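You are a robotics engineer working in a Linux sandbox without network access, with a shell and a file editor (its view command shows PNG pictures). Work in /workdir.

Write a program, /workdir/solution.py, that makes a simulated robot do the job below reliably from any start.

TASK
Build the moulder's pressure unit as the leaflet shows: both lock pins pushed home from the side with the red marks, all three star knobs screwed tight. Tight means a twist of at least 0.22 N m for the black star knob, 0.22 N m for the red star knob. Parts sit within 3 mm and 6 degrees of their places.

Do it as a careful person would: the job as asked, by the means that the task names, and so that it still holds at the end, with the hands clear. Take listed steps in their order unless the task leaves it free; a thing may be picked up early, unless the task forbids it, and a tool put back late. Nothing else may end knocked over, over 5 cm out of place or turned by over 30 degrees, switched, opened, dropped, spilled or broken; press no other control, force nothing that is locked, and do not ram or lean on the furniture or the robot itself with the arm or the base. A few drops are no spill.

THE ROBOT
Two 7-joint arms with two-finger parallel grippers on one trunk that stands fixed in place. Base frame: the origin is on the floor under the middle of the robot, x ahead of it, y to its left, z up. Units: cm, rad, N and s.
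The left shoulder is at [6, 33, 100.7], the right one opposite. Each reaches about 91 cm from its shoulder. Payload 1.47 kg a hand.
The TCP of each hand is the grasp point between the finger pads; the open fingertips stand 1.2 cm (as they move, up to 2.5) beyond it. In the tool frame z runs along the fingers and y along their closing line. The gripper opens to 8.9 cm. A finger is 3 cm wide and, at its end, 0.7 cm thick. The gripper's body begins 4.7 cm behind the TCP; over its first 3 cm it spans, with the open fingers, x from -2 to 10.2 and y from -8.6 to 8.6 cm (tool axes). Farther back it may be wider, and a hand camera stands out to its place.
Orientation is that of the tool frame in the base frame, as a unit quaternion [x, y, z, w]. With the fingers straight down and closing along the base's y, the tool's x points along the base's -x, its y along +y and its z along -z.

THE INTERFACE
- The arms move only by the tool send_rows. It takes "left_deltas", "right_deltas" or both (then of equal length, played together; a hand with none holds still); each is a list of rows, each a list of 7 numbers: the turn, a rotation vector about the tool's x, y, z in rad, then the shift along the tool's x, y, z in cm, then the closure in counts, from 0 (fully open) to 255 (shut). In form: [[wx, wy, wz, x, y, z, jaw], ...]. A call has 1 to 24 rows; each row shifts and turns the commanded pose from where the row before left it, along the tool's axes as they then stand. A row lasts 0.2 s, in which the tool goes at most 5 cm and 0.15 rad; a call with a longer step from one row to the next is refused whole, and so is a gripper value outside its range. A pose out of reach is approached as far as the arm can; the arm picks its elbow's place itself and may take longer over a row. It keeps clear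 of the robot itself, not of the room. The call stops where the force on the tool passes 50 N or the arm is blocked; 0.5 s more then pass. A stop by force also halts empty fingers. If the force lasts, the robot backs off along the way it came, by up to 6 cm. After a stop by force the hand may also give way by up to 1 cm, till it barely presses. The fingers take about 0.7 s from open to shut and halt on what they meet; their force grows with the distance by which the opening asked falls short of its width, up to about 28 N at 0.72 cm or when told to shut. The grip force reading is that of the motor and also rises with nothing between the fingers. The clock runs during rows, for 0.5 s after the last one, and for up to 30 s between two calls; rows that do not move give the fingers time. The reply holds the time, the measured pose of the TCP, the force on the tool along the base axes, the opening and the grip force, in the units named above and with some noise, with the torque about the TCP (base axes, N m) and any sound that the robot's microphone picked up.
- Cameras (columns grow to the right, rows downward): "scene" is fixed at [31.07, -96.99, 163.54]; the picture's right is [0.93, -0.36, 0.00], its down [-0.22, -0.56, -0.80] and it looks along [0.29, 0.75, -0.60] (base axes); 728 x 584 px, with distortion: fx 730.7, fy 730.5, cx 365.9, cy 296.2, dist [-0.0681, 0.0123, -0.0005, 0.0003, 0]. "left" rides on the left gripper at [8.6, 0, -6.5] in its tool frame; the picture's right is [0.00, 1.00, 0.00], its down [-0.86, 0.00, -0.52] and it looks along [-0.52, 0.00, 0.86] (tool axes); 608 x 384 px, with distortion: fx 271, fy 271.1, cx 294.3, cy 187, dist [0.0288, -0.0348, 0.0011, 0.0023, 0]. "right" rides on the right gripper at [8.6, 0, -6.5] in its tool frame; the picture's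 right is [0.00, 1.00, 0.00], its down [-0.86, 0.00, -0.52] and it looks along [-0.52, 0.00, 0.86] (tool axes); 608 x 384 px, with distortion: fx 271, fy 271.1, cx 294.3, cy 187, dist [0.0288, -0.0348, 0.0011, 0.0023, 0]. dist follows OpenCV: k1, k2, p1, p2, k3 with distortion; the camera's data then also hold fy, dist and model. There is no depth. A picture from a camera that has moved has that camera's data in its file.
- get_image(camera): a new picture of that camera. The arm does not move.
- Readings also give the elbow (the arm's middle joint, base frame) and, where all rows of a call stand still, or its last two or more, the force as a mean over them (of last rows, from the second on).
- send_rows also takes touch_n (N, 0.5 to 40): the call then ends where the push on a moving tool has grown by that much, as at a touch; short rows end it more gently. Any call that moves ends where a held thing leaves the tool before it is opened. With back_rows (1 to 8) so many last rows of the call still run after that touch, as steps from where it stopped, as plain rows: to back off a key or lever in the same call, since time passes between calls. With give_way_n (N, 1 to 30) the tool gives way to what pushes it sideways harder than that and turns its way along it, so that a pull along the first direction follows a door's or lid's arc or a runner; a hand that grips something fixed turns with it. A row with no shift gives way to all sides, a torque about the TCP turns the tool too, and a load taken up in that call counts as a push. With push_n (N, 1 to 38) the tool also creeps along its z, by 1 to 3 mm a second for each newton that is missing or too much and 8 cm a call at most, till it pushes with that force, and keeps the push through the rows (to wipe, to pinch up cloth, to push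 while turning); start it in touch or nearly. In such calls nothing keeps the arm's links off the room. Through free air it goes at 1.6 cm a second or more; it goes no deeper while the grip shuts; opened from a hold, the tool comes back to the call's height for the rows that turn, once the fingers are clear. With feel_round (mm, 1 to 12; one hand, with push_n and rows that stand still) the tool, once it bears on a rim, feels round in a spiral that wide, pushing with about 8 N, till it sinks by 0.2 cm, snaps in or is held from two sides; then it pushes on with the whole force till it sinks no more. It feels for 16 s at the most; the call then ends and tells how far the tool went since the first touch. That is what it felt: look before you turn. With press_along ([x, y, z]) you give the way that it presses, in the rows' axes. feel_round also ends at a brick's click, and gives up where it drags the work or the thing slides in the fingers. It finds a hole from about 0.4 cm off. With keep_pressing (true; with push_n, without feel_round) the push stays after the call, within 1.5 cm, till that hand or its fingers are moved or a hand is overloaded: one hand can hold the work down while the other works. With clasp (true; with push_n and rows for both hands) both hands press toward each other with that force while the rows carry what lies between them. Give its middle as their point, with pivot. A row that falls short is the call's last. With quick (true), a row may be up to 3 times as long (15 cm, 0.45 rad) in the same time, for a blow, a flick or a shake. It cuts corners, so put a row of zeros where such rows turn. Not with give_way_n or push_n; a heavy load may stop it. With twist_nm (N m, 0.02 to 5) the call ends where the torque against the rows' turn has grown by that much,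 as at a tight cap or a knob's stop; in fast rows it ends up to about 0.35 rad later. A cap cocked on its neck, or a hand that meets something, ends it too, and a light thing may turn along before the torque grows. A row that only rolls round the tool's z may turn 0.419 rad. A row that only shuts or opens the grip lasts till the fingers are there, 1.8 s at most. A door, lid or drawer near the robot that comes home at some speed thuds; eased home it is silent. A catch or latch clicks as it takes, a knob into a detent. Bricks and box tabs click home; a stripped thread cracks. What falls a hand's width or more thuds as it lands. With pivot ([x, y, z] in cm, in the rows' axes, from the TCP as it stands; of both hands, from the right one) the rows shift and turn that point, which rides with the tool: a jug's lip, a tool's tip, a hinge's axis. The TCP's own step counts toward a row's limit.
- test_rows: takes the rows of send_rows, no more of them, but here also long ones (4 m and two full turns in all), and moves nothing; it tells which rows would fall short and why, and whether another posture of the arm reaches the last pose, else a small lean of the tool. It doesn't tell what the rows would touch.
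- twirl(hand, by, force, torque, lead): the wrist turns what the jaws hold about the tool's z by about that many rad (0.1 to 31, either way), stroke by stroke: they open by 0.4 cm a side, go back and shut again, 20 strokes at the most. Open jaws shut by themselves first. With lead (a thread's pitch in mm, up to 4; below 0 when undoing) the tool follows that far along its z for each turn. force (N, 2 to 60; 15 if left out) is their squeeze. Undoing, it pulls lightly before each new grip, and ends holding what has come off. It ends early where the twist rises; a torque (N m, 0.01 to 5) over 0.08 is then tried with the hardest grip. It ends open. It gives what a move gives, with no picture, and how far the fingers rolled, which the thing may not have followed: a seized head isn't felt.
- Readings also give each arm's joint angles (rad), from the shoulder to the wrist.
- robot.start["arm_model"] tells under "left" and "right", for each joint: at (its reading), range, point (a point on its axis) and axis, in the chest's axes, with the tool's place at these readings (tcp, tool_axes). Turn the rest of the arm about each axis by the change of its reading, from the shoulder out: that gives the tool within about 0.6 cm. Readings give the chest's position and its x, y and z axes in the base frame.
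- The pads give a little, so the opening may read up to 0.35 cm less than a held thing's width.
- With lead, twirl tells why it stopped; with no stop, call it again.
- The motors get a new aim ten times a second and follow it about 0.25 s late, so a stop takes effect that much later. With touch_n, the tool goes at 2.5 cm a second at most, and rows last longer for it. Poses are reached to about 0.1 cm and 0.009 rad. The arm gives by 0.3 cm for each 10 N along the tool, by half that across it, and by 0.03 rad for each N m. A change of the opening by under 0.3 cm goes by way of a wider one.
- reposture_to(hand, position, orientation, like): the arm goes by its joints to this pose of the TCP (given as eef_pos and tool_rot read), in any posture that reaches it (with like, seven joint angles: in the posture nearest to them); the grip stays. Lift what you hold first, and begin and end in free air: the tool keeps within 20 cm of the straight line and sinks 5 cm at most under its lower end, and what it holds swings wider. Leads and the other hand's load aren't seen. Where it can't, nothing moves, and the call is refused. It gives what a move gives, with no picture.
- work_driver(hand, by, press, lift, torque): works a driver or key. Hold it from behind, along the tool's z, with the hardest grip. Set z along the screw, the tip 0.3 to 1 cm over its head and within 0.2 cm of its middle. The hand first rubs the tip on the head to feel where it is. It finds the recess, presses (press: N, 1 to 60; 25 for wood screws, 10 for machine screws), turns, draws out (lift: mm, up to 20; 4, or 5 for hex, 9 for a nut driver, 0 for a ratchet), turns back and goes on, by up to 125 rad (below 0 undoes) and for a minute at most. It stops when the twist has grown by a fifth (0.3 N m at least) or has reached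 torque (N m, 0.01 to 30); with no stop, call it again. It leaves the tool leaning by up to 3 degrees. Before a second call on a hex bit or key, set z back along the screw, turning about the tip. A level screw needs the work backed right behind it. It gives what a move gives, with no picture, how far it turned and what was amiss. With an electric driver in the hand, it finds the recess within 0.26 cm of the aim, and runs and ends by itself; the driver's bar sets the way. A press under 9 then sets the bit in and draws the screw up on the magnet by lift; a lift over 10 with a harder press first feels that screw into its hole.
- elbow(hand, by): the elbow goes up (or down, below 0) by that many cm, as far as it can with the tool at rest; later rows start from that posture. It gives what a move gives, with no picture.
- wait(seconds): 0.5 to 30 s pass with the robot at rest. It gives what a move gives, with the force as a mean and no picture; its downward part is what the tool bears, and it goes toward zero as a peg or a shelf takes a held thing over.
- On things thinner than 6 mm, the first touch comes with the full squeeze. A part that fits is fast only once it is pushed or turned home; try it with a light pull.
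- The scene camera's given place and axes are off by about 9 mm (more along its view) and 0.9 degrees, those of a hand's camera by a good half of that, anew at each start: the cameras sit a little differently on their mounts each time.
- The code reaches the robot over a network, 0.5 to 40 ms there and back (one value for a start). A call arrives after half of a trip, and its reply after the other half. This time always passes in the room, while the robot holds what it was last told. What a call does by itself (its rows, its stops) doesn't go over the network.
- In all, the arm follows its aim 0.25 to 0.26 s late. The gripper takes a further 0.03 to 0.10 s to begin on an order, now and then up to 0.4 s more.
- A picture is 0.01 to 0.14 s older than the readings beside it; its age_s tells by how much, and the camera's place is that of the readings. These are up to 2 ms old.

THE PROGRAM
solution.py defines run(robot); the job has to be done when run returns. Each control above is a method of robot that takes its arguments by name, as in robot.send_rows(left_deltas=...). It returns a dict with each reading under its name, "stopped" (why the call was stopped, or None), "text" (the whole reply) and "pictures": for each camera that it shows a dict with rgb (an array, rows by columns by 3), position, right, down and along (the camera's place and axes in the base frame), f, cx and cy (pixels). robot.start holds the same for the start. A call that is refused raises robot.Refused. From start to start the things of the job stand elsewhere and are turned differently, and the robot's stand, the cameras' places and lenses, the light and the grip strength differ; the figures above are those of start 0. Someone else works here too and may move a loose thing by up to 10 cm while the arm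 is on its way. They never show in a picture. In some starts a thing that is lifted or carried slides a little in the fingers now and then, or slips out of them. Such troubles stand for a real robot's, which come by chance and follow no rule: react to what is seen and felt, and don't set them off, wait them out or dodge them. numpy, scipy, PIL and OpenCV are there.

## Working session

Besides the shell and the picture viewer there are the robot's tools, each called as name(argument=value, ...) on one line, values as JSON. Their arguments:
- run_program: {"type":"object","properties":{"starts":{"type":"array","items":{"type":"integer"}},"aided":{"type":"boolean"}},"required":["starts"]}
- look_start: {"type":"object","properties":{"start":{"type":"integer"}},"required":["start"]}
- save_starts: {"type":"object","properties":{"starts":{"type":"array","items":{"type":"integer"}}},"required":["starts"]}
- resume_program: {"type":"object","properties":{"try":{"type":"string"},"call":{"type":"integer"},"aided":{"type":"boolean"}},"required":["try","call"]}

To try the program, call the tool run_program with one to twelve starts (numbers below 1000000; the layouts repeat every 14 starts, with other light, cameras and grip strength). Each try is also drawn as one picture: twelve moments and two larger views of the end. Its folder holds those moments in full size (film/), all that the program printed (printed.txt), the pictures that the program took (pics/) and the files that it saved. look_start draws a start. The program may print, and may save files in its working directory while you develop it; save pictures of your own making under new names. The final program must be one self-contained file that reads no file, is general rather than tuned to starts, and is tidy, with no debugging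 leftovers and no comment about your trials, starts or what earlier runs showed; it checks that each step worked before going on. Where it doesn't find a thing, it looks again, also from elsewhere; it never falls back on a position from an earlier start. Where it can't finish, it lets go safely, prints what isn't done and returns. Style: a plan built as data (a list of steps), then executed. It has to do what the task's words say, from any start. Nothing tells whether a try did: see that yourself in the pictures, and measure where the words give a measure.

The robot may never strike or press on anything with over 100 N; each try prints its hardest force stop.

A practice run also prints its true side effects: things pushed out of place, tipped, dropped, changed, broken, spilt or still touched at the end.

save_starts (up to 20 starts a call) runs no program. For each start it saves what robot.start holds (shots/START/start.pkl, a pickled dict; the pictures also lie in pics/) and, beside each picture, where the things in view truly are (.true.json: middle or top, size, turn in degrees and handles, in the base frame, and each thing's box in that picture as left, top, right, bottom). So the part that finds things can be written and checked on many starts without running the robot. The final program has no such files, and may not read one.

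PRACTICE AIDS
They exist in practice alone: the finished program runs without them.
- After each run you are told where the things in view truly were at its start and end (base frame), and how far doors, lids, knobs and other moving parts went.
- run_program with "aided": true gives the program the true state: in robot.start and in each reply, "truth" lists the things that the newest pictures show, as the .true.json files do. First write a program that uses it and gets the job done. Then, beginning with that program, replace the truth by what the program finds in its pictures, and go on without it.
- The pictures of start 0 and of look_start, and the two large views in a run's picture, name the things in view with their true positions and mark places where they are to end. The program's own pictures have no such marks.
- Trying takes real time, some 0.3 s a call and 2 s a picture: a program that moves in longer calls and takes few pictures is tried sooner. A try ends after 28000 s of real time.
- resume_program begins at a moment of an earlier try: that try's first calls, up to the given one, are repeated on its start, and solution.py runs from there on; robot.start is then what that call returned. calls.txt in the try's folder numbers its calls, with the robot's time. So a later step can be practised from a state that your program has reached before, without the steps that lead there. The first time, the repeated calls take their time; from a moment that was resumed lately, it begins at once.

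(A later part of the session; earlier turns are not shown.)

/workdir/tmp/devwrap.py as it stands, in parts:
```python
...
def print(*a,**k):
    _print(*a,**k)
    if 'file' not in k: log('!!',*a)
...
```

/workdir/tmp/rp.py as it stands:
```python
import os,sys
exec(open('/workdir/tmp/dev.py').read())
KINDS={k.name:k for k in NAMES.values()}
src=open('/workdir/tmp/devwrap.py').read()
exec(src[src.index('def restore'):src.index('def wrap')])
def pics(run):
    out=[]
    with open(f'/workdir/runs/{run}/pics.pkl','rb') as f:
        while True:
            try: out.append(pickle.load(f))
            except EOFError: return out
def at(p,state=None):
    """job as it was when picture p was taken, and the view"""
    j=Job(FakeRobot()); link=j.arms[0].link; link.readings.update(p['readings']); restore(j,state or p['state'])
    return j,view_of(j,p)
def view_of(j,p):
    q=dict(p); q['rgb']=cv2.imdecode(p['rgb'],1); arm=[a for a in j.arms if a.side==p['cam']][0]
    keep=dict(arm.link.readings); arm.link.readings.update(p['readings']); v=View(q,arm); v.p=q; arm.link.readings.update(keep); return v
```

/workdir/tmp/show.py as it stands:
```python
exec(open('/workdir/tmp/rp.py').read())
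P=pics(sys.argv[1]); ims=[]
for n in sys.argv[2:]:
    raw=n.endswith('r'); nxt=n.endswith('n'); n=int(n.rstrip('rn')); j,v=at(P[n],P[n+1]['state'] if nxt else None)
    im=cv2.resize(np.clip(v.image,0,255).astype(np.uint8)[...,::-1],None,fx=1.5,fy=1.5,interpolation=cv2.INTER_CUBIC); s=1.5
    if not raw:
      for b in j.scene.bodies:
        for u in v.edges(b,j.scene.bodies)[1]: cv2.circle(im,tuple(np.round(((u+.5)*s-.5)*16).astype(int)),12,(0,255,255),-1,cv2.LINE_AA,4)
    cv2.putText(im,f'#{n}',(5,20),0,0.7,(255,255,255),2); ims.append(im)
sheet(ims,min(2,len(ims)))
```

View /workdir/tmp/a.png

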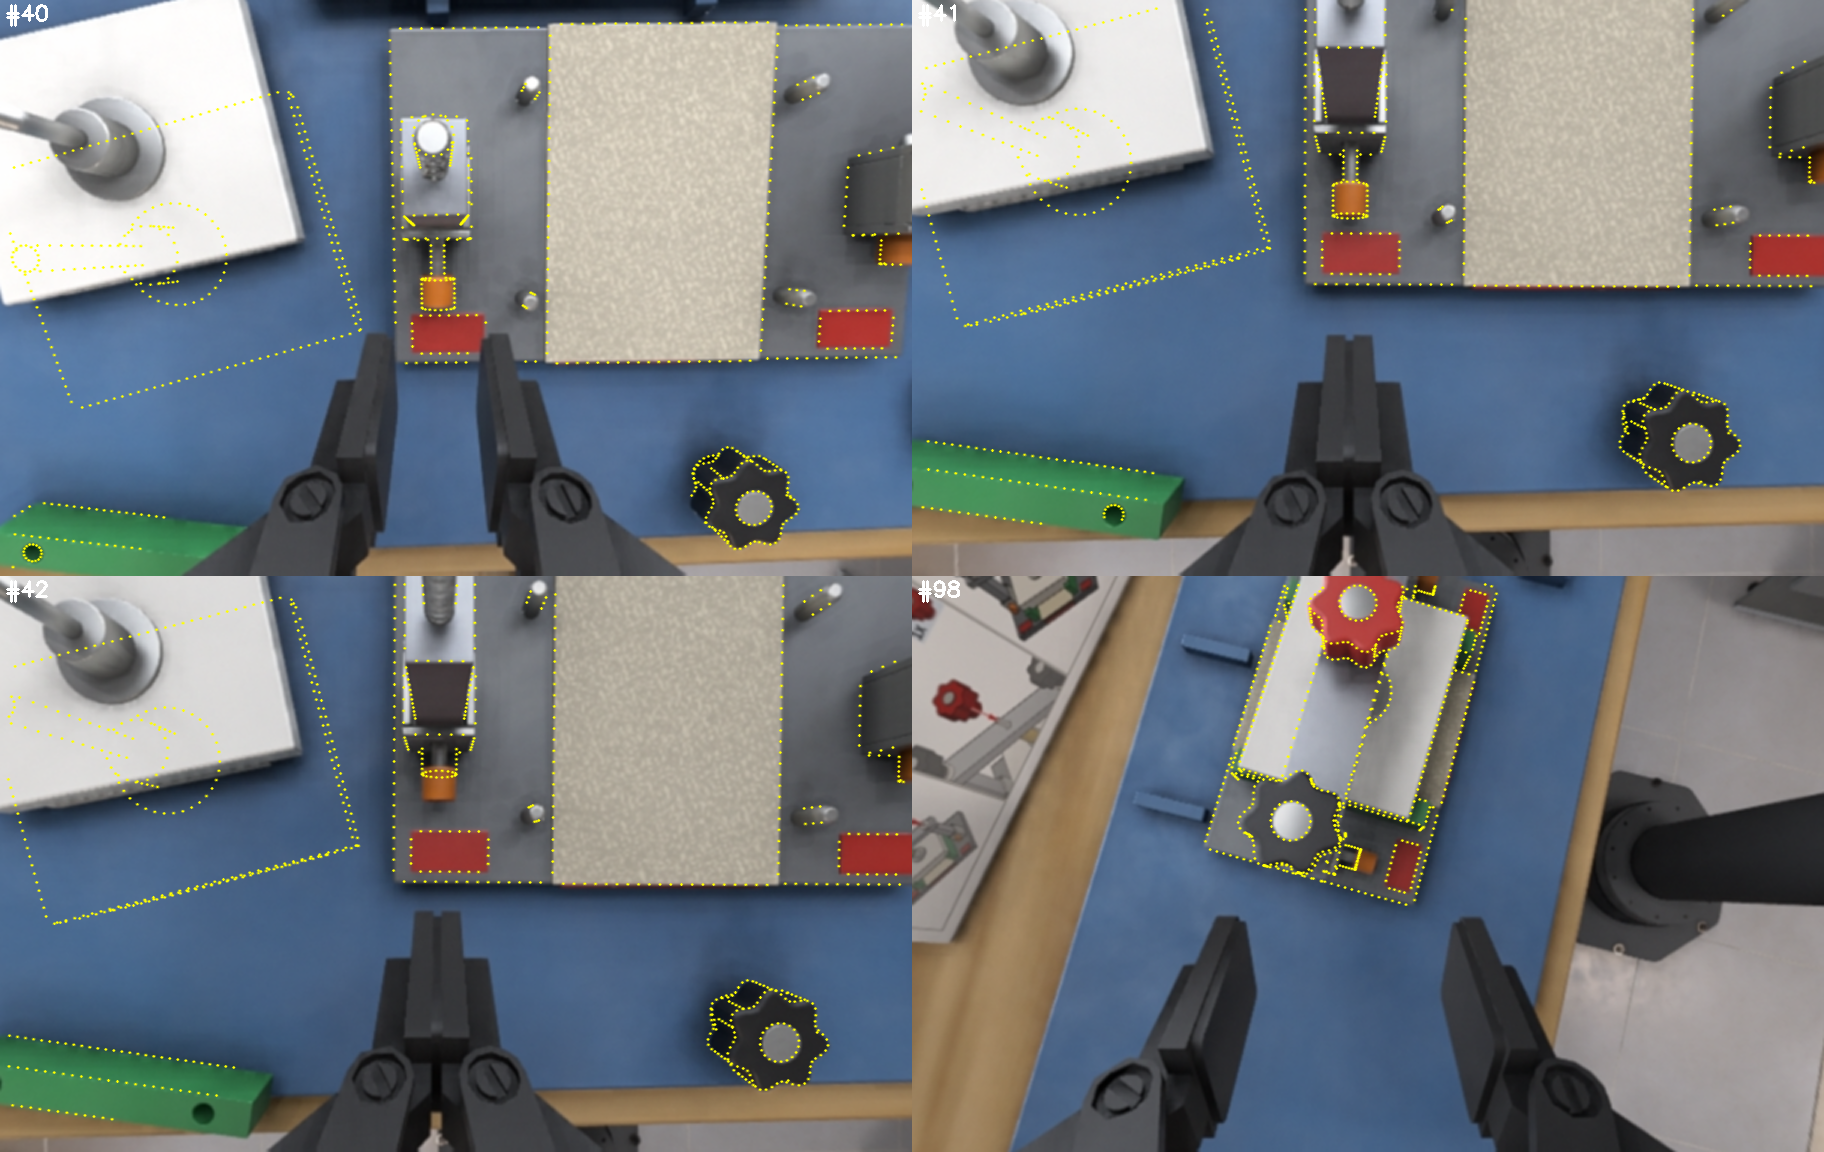

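```bash
cd /workdir && export OMP_NUM_THREADS=1 OPENBLAS_NUM_THREADS=1 && for s in 31 29 38 36; do echo "-- $s"; sed -n '/== 4 /,/== 6 /p;/== 16 /,$p' runs/018_start$s/log.txt | grep -E 'touch|placed|inspect' | cut -c1-110 | sed 's/^\[[0-9 s]*\]//; s/ d\[.*err/ err/' ; done; python tmp/show.py 018_start34 20r 21r 24r 26
```

```text
-- 31
   placed #31 0.81 err[-0.05 -0.11  0.07] t90/95
   inspect out 1.70
    touch 8 short [-0.03  0.52  0.1 ] F [ 0.4  2.3 -0.6]
   placed #33 0.81 err[-0.05  0.02  0.08] t90/90
   inspect out 0.03
   placed #37 0.74 err[-0.02  0.08  0.03] t90/94
   inspect out 1.75
    NOtouch 8 short [-0.07  0.62 -0.01] F [-0.6  5.4 -0.1]
   placed #39 0.83 err[ 0.06 -0.07  0.06] t90/90
   inspect out 0.01
   placed #88 0.79 err[ 0.   -0.03  0.24] t86/90
   inspect out 0.03
   placed #89 0.91 err[ 0.07 -0.06 -0.02] t90/90
   inspect out 0.16
    NOtouch 8 short [ 0.02  0.57 -0.08] F [-0.8  5.7  0.8]
   placed #91 0.81 err[-0.   -0.08  0.19] t85/90
   inspect out -0.03
-- 29
   placed #32 0.87 err[0.01 0.05 0.03] t90/94
   inspect out 1.67
    touch 8 short [-0.57 -0.13 -0.03] F [-0.8 -0.4  0. ]
   placed #34 0.97 err[-0.05 -0.05  0.07] t90/90
   inspect out 0.01
   placed #38 0.87 err[-0.01  0.01  0.1 ] t90/94
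   inspect out 1.69
    touch 8 short [-0.63  0.07 -0.06] F [-1.1  0.2  0. ]
   placed #40 0.68 err[ 0.01 -0.07  0.01] t90/90
   inspect out 0.03
   placed #93 0.71 err[-0.02 -0.02  0.05] t90/90
   inspect out 0.08
   placed #94 0.90 err[0.   0.04 0.04] t90/90
   inspect out 0.09
-- 38
   placed #31 0.80 err[ 0.05  0.05 -0.  ] t90/95
   inspect out 1.50
    touch 8 short [-0.56  0.06 -0.02] F [-1.  -1.1 -0.7]
   placed #33 0.00 err[ 0.01 -0.05  0.14] t90/90
   placed #34 0.72 err[-0.04  0.04  0.13] t87/90
   inspect out 0.08
   placed #40 0.84 err[-0.03  0.03 -0.19] t93/94
   inspect out 1.65
    touch 8 short [-0.26 -0.01  0.13] F [-0.2  0.6  2. ]
   placed #42 0.48 err[ 1.18 -0.    0.08] t90/94
   inspect out -0.18
   placed #97 0.85 err[-0.01  0.02  0.03] t90/90
   inspect out 0.05
   placed #98 0.82 err[ 1.21 -0.    0.05] t90/94
   inspect out -0.18
-- 36
   placed #29 0.68 err[ 0.06 -0.01 -0.01] t90/95
   inspect out 1.71
    touch 8 short [-0.62  0.09 -0.09] F [-1.   0.7 -1.3]
   placed #31 0.90 err[ 0.05 -0.03  0.  ] t90/90
   inspect out 0.01
   placed #35 0.79 err[-0.02 -0.04  0.07] t90/94
   inspect out 1.70
    touch 8 short [-0.32 -0.05  0.11] F [ 0.1 -0.2  1.2]
   placed #37 0.58 err[ 1.19 -0.04  0.1 ] t90/94
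   inspect out -0.20
```

View /workdir/tmp/a.png

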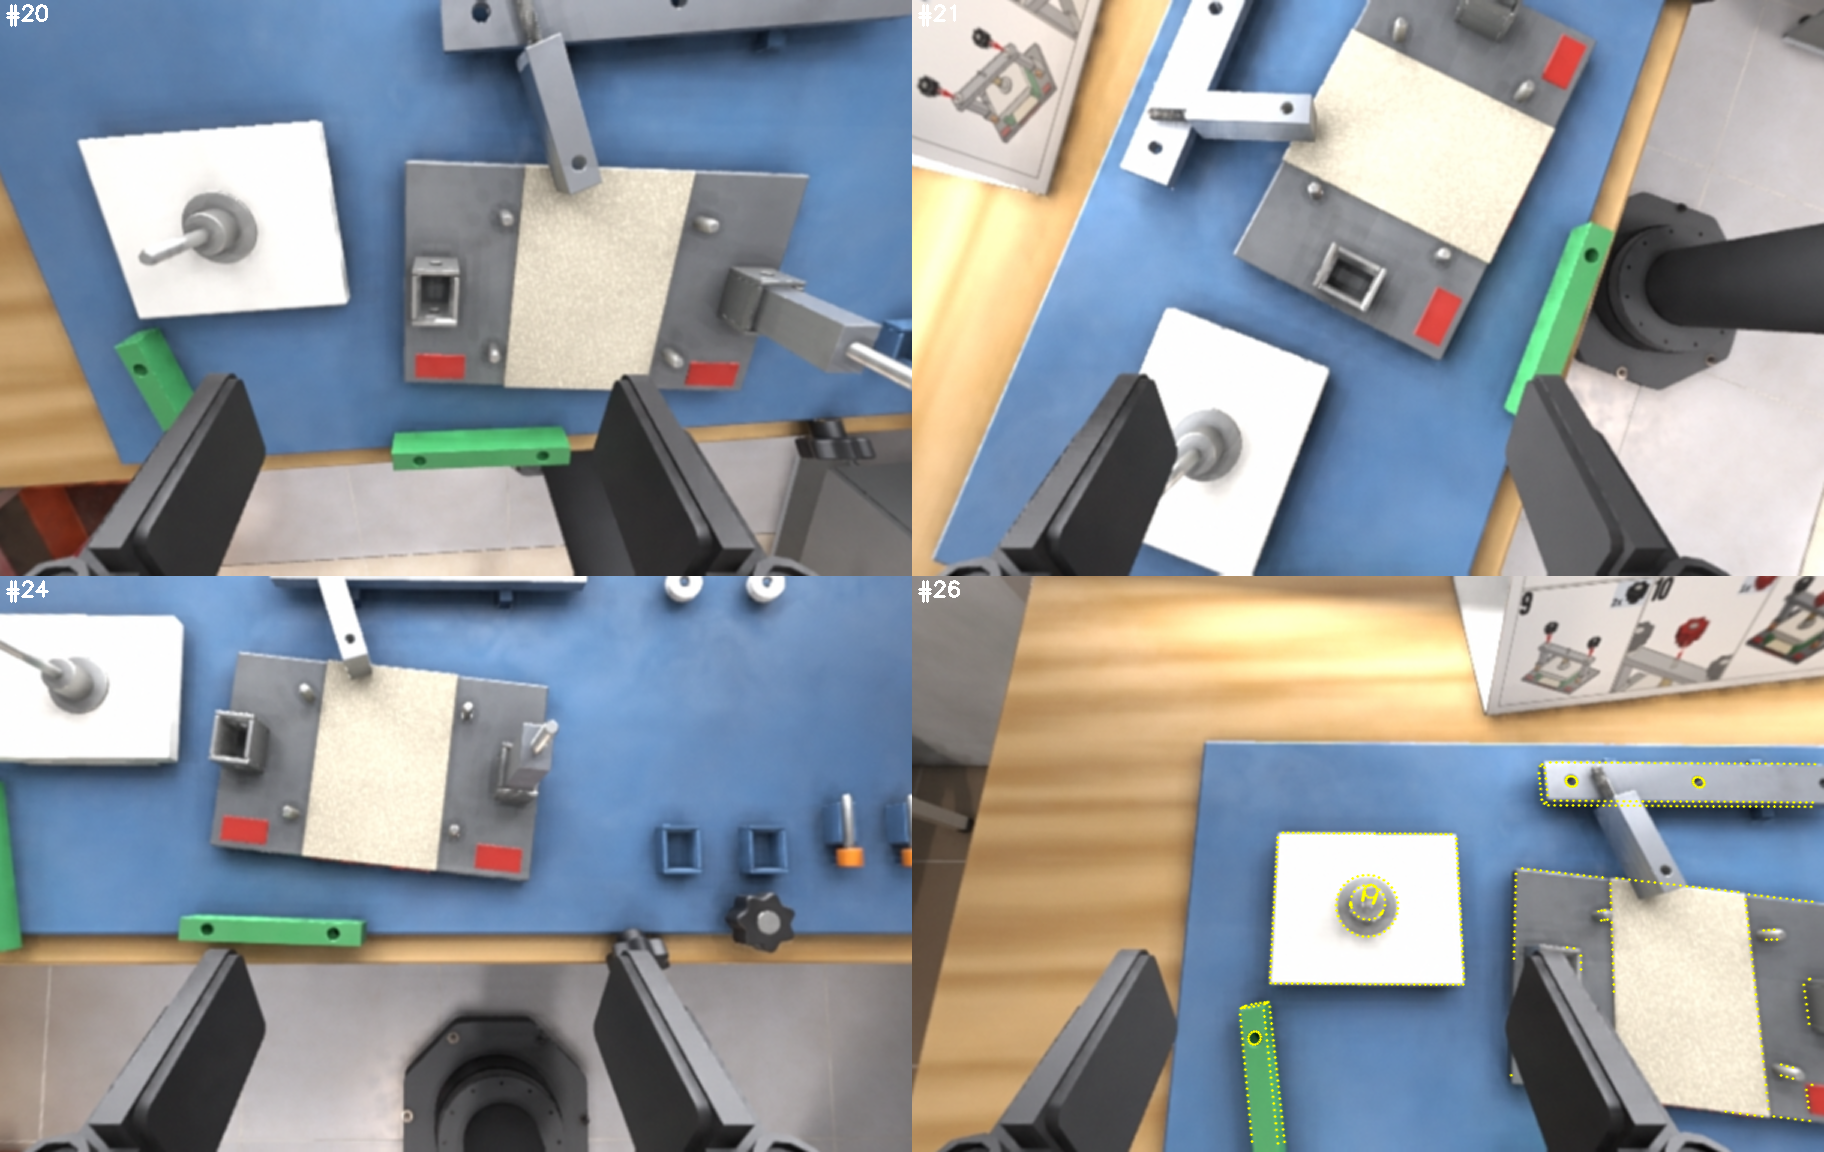

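```bash
cd /workdir && export OMP_NUM_THREADS=1 OPENBLAS_NUM_THREADS=1 && ls runs/018_start30 runs/018_start30/film | head -30; sed -n '119,127p' runs/018_start30/calls.txt | cut -c1-260; python - <<'E'
exec(open('/workdir/tmp/rp.py').read())
P=pics('018_start30')
for n in range(26,38): print(n,[(t['centre'],t['tilt']) for t in P[n]['truth'] if 'upr' in t['name']], P[n]['readings'][P[n]['cam']+'_eef_pos'])
E
python -c "
import cv2;im=cv2.imread('/workdir/runs/018_start30/film.png');print(im.shape);cv2.imwrite('/workdir/tmp/a.png',im)"
```

```text
runs/018_start30:
calls.txt
film
film.png
log.txt
pics
pics.pkl
printed.txt
solution.py
states.pkl

runs/018_start30/film:
00_0s.png
01_17s.png
02_41s.png
03_62s.png
04_117s.png
05_143s.png
06_181s.png
07_214s.png
08_278s.png
09_326s.png
10_418s.png
11_489s.png
119 202.4 s send_rows
120 203.6 s send_rows
121 205.1 s send_rows
122 206.4 s send_rows
123 209.1 s reposture_to
124 210.6 s wait
125 211.3 s send_rows
126 213.6 s reposture_to
127 215.3 s reposture_to
26 [([69.6, -2.5, 81.5], 0), ([59.5, -21.0, 80.2], 0)] [57.0, -21.09, 87.66]
27 [([69.6, -2.5, 81.5], 0), ([62.3, 13.2, 81.5], 0)] [63.04, 15.09, 93.41]
28 [([69.6, -2.5, 81.5], 0), ([62.3, 13.2, 81.5], 0)] [60.59, 20.82, 92.67]
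29 [([69.6, -2.5, 81.5], 0), ([62.3, 13.2, 81.5], 0)] [57.84, 11.81, 92.69]
30 [([69.6, -2.5, 81.5], 0), ([62.3, 13.2, 81.5], 0)] [53.62, 42.0, 96.71]
31 [([69.6, -2.5, 81.5], 0), ([62.3, 13.2, 81.5], 0)] [53.67, 13.99, 96.75]
32 [([69.6, -2.5, 81.5], 0), ([62.3, 13.2, 81.5], 0)] [66.49, 13.98, 96.32]
33 [([69.6, -2.5, 81.5], 0), ([62.3, 13.2, 81.5], 0)] [66.51, 42.0, 96.39]
34 [([69.6, -2.5, 81.5], 0), ([62.3, 13.2, 81.5], 0)] [53.66, -29.98, 96.84]
35 [([69.6, -2.5, 81.5], 0), ([62.3, 13.2, 81.5], 0)] [53.67, -5.97, 96.75]
36 [([69.6, -2.5, 81.5], 0), ([62.3, 13.2, 81.5], 0)] [66.45, -5.99, 96.34]
37 [([69.6, -2.5, 81.5], 0), ([62.3, 13.2, 81.5], 0)] [66.47, -30.01, 96.3]
(1000, 1280, 3)
```

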